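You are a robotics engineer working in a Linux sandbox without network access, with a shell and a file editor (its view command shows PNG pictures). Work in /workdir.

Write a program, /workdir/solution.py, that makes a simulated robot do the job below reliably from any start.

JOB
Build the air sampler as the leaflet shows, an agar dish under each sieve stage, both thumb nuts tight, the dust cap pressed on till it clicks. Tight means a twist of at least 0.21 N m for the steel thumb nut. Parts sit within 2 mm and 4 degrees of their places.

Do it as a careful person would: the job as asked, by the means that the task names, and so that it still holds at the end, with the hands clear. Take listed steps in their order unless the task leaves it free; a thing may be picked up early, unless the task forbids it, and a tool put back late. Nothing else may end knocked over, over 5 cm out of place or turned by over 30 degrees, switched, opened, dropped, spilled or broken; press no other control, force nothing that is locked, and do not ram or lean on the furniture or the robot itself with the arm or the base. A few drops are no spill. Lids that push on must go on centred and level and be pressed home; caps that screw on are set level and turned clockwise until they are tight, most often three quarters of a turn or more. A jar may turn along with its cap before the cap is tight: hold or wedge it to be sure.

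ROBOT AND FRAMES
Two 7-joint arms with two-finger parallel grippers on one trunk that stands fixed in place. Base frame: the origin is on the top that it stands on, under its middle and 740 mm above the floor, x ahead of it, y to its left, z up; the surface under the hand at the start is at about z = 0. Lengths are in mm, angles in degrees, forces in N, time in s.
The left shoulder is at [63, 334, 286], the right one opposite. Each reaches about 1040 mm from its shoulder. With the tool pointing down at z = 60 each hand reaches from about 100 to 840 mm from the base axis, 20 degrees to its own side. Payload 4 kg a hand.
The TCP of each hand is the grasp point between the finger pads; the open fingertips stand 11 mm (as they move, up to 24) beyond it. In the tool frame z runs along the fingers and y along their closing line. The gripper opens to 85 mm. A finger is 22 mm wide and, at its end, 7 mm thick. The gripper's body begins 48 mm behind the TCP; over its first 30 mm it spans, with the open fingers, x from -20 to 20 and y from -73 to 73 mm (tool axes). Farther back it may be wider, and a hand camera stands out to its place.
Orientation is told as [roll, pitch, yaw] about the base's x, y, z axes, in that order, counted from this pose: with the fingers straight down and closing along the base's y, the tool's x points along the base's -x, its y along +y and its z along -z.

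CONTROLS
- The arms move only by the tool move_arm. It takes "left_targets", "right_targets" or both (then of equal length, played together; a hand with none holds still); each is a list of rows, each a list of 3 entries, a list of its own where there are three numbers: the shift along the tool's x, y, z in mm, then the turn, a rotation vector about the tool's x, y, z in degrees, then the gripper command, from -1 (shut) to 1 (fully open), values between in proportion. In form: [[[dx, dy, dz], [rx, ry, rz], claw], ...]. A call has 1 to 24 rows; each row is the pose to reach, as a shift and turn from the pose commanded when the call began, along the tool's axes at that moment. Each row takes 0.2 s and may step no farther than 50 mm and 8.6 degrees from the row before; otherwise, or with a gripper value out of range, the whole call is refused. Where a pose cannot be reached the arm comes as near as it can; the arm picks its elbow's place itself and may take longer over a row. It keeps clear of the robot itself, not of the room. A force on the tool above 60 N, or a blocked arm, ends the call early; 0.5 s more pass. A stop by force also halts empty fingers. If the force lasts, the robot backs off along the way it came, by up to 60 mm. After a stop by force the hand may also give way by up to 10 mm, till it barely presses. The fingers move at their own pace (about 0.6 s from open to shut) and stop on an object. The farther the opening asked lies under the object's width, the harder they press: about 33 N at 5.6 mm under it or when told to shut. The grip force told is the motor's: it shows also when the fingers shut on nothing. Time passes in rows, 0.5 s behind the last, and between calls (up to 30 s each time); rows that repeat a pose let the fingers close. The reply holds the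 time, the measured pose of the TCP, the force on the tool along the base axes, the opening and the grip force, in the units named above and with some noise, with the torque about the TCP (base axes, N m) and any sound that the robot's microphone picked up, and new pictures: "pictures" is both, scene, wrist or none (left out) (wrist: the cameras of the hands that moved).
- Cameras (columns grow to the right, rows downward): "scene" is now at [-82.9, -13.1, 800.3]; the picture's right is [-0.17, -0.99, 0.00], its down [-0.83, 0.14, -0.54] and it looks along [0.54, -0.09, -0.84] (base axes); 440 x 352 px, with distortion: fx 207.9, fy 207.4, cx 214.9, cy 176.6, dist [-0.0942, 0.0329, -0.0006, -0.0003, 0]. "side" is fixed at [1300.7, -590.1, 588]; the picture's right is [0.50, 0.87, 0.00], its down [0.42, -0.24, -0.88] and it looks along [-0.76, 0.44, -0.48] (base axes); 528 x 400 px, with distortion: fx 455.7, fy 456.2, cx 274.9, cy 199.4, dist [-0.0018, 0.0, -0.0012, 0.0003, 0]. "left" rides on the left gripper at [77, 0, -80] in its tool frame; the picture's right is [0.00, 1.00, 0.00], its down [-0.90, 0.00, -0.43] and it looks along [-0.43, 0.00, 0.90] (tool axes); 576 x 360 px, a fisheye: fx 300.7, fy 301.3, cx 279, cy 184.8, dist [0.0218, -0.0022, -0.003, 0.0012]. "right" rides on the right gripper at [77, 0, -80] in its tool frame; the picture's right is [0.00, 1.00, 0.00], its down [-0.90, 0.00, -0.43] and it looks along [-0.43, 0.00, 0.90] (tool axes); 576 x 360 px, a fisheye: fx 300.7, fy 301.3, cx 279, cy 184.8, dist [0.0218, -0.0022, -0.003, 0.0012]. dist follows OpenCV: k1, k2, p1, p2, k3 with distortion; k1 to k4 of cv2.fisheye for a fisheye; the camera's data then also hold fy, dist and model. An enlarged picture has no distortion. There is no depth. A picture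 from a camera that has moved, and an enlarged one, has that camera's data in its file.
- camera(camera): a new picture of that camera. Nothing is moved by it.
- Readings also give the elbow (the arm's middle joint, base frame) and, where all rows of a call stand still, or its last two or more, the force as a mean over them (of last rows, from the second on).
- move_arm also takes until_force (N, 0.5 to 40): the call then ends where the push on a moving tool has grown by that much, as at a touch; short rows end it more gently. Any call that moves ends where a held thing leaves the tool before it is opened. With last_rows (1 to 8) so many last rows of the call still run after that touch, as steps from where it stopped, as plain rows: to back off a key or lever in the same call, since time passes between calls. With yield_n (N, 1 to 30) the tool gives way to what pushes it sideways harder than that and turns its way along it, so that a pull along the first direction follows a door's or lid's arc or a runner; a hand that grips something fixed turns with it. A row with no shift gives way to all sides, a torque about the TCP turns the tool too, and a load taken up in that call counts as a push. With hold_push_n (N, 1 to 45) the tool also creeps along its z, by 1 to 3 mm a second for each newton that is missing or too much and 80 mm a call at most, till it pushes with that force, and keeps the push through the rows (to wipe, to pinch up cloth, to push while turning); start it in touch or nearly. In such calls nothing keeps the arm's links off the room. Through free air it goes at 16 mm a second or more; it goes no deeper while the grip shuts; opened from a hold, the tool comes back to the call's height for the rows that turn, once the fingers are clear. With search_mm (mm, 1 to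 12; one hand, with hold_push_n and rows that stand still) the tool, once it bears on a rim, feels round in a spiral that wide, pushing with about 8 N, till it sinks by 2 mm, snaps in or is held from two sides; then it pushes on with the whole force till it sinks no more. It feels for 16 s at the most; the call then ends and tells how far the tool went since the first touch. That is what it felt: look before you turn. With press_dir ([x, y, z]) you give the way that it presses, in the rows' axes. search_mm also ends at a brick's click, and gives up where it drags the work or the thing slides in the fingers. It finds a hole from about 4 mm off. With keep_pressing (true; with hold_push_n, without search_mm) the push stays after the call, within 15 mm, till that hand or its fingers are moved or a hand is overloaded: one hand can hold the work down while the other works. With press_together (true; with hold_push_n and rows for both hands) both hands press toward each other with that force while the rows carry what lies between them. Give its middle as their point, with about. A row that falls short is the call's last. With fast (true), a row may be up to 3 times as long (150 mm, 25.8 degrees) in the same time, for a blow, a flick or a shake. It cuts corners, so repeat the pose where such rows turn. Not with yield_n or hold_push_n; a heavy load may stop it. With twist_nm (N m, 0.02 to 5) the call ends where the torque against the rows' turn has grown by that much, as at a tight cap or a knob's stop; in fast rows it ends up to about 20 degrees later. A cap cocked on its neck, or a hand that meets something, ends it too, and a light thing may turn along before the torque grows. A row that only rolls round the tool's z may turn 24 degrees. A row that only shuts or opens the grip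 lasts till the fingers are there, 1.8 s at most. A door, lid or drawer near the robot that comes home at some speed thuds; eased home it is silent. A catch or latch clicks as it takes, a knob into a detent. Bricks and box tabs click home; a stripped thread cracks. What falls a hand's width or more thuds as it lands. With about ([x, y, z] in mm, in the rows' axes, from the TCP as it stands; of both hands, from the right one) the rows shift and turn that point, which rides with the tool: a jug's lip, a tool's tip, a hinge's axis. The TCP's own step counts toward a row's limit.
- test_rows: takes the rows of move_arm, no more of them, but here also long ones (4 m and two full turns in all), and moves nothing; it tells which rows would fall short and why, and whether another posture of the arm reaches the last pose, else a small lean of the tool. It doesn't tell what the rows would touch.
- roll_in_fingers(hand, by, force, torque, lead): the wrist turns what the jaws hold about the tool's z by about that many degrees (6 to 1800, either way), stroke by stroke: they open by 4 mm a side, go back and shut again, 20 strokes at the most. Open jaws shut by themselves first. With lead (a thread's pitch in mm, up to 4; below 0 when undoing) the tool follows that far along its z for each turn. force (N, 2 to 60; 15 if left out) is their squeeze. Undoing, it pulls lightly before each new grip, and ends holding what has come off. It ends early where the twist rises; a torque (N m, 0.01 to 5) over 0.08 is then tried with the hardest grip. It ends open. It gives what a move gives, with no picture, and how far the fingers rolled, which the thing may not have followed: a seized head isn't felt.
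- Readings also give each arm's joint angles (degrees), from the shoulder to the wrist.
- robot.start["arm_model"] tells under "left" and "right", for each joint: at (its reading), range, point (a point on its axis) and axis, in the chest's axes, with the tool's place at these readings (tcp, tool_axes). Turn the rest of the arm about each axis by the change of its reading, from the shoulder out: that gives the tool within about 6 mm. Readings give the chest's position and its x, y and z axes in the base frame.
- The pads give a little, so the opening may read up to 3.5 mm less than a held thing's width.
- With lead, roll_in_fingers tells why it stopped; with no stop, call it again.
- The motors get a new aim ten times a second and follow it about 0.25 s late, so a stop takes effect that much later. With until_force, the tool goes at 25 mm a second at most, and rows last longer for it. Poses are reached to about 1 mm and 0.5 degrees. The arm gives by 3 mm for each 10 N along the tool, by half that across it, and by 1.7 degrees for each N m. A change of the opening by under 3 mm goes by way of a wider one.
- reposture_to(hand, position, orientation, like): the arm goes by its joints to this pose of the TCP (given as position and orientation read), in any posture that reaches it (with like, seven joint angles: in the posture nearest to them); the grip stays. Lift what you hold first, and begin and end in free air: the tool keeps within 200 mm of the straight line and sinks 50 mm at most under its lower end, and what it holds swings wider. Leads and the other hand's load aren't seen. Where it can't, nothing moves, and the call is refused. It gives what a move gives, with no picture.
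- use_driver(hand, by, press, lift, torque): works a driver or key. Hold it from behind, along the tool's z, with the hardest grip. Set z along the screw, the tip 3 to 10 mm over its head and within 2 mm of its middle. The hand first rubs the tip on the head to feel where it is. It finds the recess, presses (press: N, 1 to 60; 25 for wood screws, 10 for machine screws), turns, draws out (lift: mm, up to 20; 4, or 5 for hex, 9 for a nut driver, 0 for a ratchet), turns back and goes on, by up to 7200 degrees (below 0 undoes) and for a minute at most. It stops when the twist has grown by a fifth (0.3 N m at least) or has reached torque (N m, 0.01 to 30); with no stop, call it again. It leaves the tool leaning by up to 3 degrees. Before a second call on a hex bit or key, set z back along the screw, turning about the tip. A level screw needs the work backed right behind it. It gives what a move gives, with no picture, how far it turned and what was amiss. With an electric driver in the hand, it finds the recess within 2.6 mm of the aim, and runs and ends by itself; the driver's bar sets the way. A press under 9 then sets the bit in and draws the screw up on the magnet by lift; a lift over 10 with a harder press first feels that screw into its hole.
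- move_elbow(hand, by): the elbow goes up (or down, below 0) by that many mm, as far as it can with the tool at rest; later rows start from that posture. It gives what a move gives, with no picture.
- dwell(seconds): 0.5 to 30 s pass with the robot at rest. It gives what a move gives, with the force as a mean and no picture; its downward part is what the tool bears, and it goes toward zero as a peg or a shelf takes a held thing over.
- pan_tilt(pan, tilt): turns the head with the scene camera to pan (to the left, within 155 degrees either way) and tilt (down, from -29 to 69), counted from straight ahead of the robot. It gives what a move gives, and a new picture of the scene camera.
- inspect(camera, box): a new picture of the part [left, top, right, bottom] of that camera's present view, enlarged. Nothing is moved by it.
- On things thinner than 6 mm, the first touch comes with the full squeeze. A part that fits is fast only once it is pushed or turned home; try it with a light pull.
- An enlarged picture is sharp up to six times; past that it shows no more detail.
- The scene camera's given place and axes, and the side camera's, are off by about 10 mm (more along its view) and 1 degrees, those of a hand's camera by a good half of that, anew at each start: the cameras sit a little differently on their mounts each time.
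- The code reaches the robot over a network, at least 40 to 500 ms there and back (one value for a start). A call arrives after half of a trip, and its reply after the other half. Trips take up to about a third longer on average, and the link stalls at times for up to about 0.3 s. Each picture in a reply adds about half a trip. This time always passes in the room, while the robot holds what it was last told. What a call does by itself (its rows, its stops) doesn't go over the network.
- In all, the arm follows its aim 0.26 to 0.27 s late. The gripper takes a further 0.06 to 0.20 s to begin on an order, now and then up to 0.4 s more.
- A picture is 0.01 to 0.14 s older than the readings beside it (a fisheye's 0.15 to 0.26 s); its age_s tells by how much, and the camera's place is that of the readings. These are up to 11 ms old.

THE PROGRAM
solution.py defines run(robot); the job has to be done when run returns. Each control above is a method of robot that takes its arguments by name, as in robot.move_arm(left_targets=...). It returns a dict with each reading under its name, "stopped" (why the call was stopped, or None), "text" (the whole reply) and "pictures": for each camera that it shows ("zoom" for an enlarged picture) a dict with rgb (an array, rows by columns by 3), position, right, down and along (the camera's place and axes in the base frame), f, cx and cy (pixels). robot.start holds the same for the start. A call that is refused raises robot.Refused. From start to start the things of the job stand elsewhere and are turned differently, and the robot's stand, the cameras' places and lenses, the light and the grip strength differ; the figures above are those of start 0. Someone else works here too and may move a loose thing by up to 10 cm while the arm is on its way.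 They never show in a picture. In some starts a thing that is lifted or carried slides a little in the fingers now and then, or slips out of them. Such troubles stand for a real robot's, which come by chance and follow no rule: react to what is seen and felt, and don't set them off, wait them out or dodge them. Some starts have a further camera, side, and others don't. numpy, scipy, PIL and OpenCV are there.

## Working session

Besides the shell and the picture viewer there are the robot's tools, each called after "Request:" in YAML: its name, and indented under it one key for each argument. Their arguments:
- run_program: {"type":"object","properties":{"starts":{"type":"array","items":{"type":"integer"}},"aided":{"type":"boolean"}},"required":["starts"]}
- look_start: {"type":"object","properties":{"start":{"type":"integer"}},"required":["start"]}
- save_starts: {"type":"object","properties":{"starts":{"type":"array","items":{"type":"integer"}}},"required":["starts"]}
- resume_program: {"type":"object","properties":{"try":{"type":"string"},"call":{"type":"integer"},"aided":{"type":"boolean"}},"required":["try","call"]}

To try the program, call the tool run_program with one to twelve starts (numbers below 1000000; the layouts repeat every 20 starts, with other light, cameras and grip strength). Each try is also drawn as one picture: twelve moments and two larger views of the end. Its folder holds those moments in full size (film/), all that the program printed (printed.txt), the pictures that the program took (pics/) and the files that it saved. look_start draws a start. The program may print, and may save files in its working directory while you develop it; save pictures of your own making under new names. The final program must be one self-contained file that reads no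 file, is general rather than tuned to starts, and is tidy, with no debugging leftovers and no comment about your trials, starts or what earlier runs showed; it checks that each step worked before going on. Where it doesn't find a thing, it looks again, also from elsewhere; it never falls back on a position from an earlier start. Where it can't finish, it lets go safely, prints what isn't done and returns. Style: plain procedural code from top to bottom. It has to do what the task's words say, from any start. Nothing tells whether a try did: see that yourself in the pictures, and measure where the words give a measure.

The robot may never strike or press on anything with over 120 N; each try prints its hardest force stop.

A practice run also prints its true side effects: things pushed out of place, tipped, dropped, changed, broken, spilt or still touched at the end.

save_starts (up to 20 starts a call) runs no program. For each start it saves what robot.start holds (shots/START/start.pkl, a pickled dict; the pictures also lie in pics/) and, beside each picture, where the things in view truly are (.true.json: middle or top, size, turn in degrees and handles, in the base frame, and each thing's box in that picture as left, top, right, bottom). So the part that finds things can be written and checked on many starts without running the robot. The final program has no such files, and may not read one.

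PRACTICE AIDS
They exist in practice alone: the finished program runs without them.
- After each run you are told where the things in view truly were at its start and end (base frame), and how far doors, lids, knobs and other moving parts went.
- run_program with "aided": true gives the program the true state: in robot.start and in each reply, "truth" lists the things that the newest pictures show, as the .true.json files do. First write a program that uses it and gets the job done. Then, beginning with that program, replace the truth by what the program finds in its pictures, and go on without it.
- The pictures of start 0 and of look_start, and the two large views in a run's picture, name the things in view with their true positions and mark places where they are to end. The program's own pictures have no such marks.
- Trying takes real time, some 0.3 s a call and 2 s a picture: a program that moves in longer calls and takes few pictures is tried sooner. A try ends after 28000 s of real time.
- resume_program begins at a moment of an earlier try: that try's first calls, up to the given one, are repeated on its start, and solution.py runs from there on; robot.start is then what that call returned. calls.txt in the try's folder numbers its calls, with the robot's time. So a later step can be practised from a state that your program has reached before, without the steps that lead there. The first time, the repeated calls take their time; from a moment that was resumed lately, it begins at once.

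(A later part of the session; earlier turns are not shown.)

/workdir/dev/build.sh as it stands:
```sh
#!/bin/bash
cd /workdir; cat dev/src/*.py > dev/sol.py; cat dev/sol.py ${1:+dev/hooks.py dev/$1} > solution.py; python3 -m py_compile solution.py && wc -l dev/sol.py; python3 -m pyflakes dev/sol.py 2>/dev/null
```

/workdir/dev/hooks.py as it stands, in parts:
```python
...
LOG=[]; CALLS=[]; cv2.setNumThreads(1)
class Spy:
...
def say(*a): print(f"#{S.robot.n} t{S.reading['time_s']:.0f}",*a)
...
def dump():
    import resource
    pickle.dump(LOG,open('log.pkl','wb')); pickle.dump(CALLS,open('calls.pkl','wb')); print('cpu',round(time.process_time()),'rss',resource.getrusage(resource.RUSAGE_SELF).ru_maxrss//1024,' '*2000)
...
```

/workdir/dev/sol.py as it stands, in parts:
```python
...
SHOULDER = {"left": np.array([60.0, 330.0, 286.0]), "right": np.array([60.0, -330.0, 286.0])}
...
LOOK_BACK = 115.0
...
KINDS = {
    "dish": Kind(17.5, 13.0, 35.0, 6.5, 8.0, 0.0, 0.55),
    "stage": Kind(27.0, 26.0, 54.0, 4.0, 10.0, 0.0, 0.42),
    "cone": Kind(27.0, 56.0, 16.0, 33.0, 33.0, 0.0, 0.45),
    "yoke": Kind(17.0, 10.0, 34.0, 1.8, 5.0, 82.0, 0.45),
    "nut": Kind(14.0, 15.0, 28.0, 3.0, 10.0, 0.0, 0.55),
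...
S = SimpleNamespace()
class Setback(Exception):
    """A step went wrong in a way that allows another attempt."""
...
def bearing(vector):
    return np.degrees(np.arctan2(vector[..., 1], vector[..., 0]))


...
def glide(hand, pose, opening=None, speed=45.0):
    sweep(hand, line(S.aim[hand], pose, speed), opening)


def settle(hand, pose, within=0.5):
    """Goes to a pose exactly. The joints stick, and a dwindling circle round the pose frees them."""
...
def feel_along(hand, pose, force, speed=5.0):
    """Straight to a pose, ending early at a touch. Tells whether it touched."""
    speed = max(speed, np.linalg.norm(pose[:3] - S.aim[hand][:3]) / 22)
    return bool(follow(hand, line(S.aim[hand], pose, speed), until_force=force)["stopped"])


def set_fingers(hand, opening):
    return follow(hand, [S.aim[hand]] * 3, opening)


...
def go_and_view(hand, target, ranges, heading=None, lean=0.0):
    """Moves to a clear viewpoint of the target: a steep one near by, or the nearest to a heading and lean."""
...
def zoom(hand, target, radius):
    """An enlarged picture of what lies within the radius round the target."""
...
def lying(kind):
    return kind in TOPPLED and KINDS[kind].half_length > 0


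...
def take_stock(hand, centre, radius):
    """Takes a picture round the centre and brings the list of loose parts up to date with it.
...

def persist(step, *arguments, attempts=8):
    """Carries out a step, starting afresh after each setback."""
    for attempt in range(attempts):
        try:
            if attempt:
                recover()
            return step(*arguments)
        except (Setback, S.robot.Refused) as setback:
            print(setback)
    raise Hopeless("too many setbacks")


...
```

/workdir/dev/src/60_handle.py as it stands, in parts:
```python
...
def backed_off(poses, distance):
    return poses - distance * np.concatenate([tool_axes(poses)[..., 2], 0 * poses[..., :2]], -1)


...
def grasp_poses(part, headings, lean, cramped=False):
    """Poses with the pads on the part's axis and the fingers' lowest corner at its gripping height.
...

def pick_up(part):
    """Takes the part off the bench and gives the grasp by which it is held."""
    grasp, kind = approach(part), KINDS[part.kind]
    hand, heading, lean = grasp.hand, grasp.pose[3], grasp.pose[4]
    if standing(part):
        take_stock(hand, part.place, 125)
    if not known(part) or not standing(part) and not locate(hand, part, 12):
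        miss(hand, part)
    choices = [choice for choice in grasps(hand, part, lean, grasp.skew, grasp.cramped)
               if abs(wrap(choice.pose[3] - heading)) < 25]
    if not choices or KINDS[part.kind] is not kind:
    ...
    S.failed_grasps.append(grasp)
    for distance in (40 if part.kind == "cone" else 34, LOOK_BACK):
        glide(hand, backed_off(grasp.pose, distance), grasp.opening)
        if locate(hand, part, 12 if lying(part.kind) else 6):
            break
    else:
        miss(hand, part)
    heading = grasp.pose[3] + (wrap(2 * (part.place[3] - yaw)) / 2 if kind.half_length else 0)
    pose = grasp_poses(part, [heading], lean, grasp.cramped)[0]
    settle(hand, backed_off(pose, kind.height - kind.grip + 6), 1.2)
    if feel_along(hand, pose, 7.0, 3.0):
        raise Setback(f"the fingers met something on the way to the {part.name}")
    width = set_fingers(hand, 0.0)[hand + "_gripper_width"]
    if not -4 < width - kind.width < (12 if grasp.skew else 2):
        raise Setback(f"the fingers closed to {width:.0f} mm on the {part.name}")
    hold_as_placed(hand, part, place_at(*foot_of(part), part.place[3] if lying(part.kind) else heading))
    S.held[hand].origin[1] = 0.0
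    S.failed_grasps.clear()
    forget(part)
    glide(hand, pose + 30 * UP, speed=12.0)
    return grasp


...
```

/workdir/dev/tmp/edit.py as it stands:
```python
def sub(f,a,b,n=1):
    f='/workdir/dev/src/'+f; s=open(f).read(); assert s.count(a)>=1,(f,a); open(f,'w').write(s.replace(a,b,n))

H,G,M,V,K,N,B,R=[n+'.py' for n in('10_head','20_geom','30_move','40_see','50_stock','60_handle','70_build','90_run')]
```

View /workdir/dev/tmp/v.png

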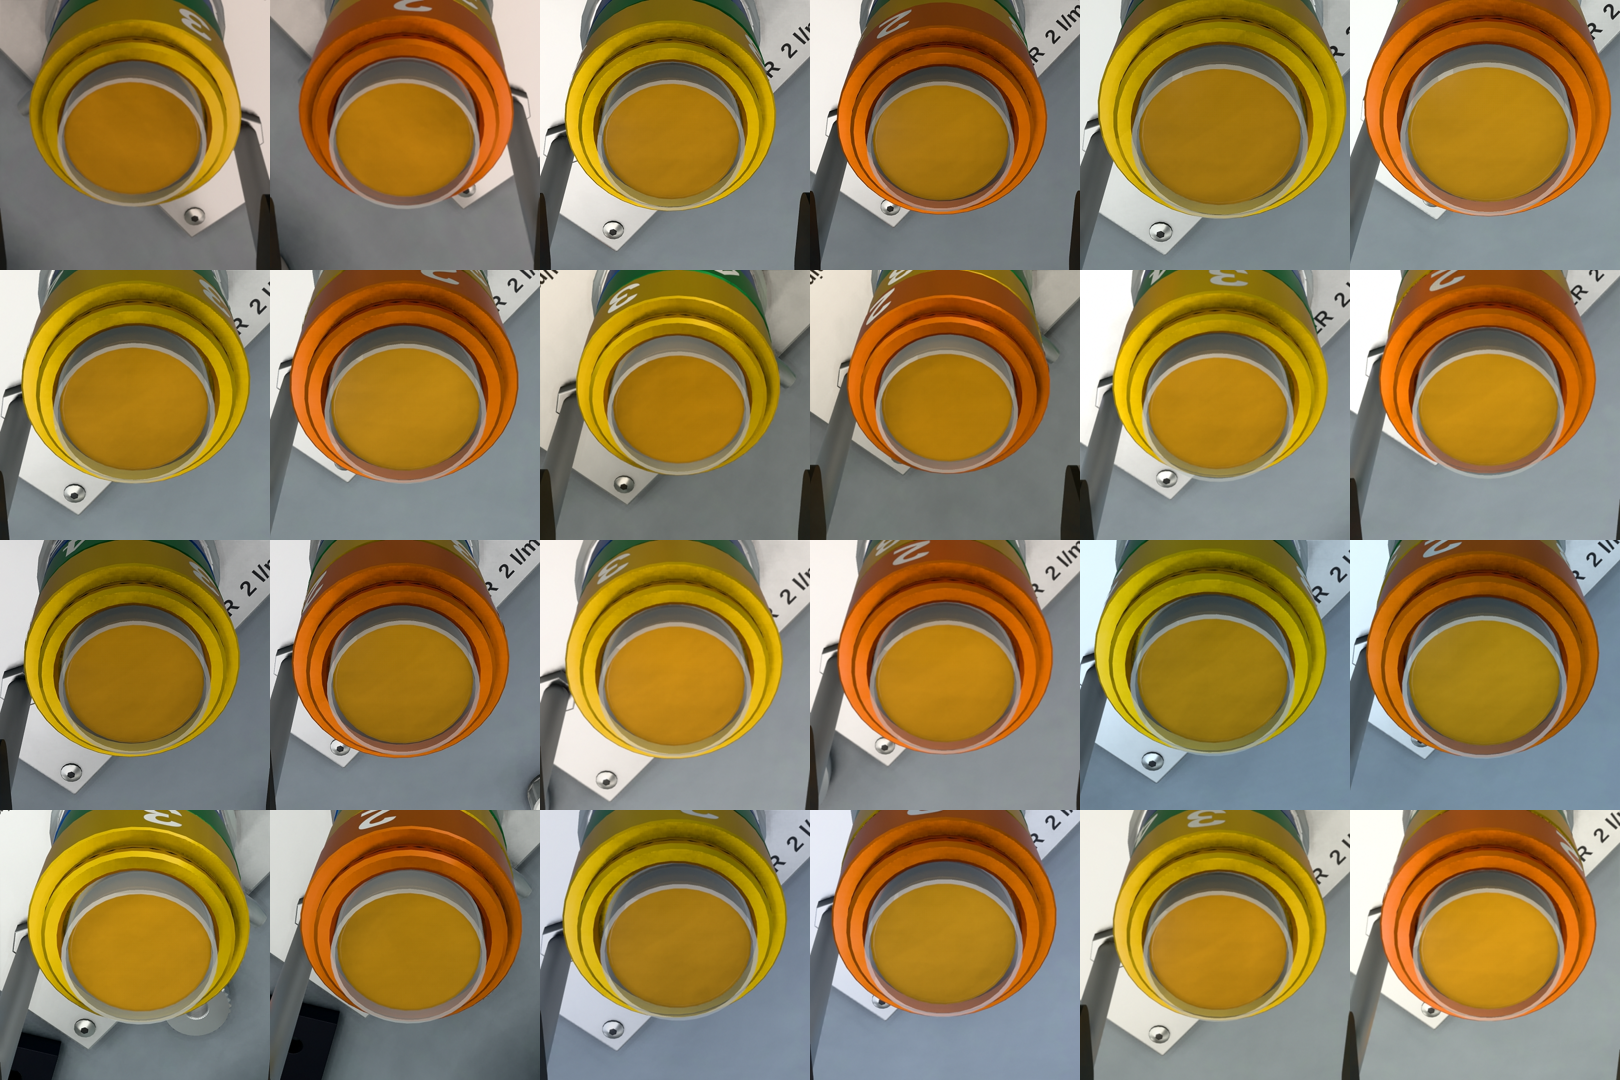

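```bash
cd /workdir/dev; cp -r src tmp/src_v5; cd tmp; python3 - <<'E'
from edit import *
sub(N,'''def pick_up(part):
    """Takes the part off the bench and gives the grasp by which it is held."""
''','''def straddle(part):
    """Lowers the open fingers round the part, and gives the grasp."""
''')
sub(N,'''    pose = grasp_poses(part, [heading], lean, grasp.cramped)[0]
    settle(hand, backed_off(pose, kind.height - kind.grip + 6), 1.2)
    if feel_along(hand, pose, 7.0, 3.0):
        raise Setback(f"the fingers met something on the way to the {part.name}")
    width =''','''    grasp.pose = grasp_poses(part, [heading], lean, grasp.cramped)[0]
    settle(hand, backed_off(grasp.pose, kind.height - kind.grip + 6), 1.2)
    if feel_along(hand, grasp.pose, 7.0, 3.0):
        raise Setback(f"the fingers met something on the way to the {part.name}")
    return grasp


def square_up(grasp, part):
    """Leaning fingers do not hold a yoke that lies askew between them, but they turn it towards their heading."""
    for opening in (KINDS[part.kind].width + 1, grasp.opening):
        set_fingers(grasp.hand, opening)
    S.failed_grasps.clear()
    glide(grasp.hand, backed_off(grasp.pose, LOOK_BACK))
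    take_stock(grasp.hand, part.place, 125)


def pick_up(part):
    """Takes the part up and gives the grasp by which it is held."""
    grasp = straddle(part)
    for _ in range(3):
        if grasp.skew and grasp.pose[4]:
            square_up(grasp, part)
            grasp = straddle(part)
    hand, pose, kind = grasp.hand, grasp.pose, KINDS[part.kind]
    width =''')
sub(N,'part.place[3] if lying(part.kind) else heading))','part.place[3] if lying(part.kind) else pose[3]))')
sub(B,'def persist(step, *arguments, attempts=8):','def persist(step, *arguments, attempts=12):')
E
cd ..; cat > t_15.py <<'E'
_ff=fetch_and_fit
STACK=[]
def stack_views():
    import copy
    rng=np.random.default_rng(S.robot.n); k=sum(p.fitted for p in S.parts)
    top=max([35.]+[p.place[2]+KINDS[p.kind].height for p in S.parts if p.fitted])
    guess=np.r_[S.base[:2]+rng.uniform(-30,30,2),top+rng.uniform(10,50)]
    hand=S.builder; outward=bearing(guess-SHOULDER[hand]); spot=guess-[0,0,25]; size=82 if k in(11,) else 30
    vs=[]
    for turn in (-65,65):
        if go_and_view(hand,spot,(240,290,350),outward+turn): zoom(hand,spot,70+size); vs.append(LOG[-1])
    d={x:copy.deepcopy(v) for x,v in vars(S).items() if x not in('robot','calibration','lens','reading')}
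    STACK.append(dict(k=k,guess=guess,views=vs,state=d))
def fetch_and_fit(name):
    if not STACK: stack_views()
    _ff(name)
    try: stack_views()
    except Setback as e: print('VIEWS FAILED',e)
_run=run
def run(robot):
    try: _run(Spy(robot))
    except Exception: traceback.print_exc(file=__import__('sys').stdout)
    pickle.dump(STACK,open('stack.pkl','wb'))
    say('END'); dump()
E
./build.sh t_15.py; grep -n "def straddle" -A62 src/60_handle.py; df -h /workdir | tail -1
```

```text
2089 dev/sol.py
132:def straddle(part):
133-    """Lowers the open fingers round the part, and gives the grasp."""
134-    grasp, kind = approach(part), KINDS[part.kind]
135-    hand, heading, lean = grasp.hand, grasp.pose[3], grasp.pose[4]
136-    if standing(part):
137-        take_stock(hand, part.place, 125)
138-    if not known(part) or not standing(part) and not locate(hand, part, 12):
139-        miss(hand, part)
140-    choices = [choice for choice in grasps(hand, part, lean, grasp.skew, grasp.cramped)
141-               if abs(wrap(choice.pose[3] - heading)) < 25]
142-    if not choices or KINDS[part.kind] is not kind:
143-        raise Setback(f"the {part.name} needs another grasp")
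144-    grasp, yaw = choices[0], part.place[3]
145-    S.failed_grasps.append(grasp)
146-    for distance in (40 if part.kind == "cone" else 34, LOOK_BACK):
147-        glide(hand, backed_off(grasp.pose, distance), grasp.opening)
148-        if locate(hand, part, 12 if lying(part.kind) else 6):
149-            break
150-    else:
151-        miss(hand, part)
152-    heading = grasp.pose[3] + (wrap(2 * (part.place[3] - yaw)) / 2 if kind.half_length else 0)
153-    grasp.pose = grasp_poses(part, [heading], lean, grasp.cramped)[0]
154-    settle(hand, backed_off(grasp.pose, kind.height - kind.grip + 6), 1.2)
155-    if feel_along(hand, grasp.pose, 7.0, 3.0):
156-        raise Setback(f"the fingers met something on the way to the {part.name}")
157-    return grasp
158-
159-
160-def square_up(grasp, part):
161-    """Leaning fingers do not hold a yoke that lies askew between them, but they turn it towards their heading."""
162-    for opening in (KINDS[part.kind].width + 1, grasp.opening):
163-        set_fingers(grasp.hand, opening)
164-    S.failed_grasps.clear()
165-    glide(grasp.hand, backed_off(grasp.pose, LOOK_BACK))
166-    take_stock(grasp.hand, part.place, 125)
167-
168-
169-def pick_up(part):
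170-    """Takes the part up and gives the grasp by which it is held."""
171-    grasp = straddle(part)
172-    for _ in range(3):
173-        if grasp.skew and grasp.pose[4]:
174-            square_up(grasp, part)
175-            grasp = straddle(part)
176-    hand, pose, kind = grasp.hand, grasp.pose, KINDS[part.kind]
177-    width = set_fingers(hand, 0.0)[hand + "_gripper_width"]
178-    if not -4 < width - kind.width < (12 if grasp.skew else 2):
179-        raise Setback(f"the fingers closed to {width:.0f} mm on the {part.name}")
180-    hold_as_placed(hand, part, place_at(*foot_of(part), part.place[3] if lying(part.kind) else pose[3]))
181-    S.held[hand].origin[1] = 0.0
182-    S.failed_grasps.clear()
183-    forget(part)
184-    glide(hand, pose + 30 * UP, speed=12.0)
185-    return grasp
186-
187-
188-# ---------------------------------------------------------------- putting down
189-
190-def look_at_load(hand):
191-    """Measures how the part sits between the fingers. It counts as slid or tipped only if that fits clearly better."""
192-    kind, expected = S.held[hand].part.kind, held_place(hand)
193-    view, turn = close_up(hand, kind, expected), 3.0 * (kind in OBLONGS)
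194-    tip = tipping(kind, measured(hand)[1][:, 1])
/dev/vda        252G   13G   69G  16% /
```

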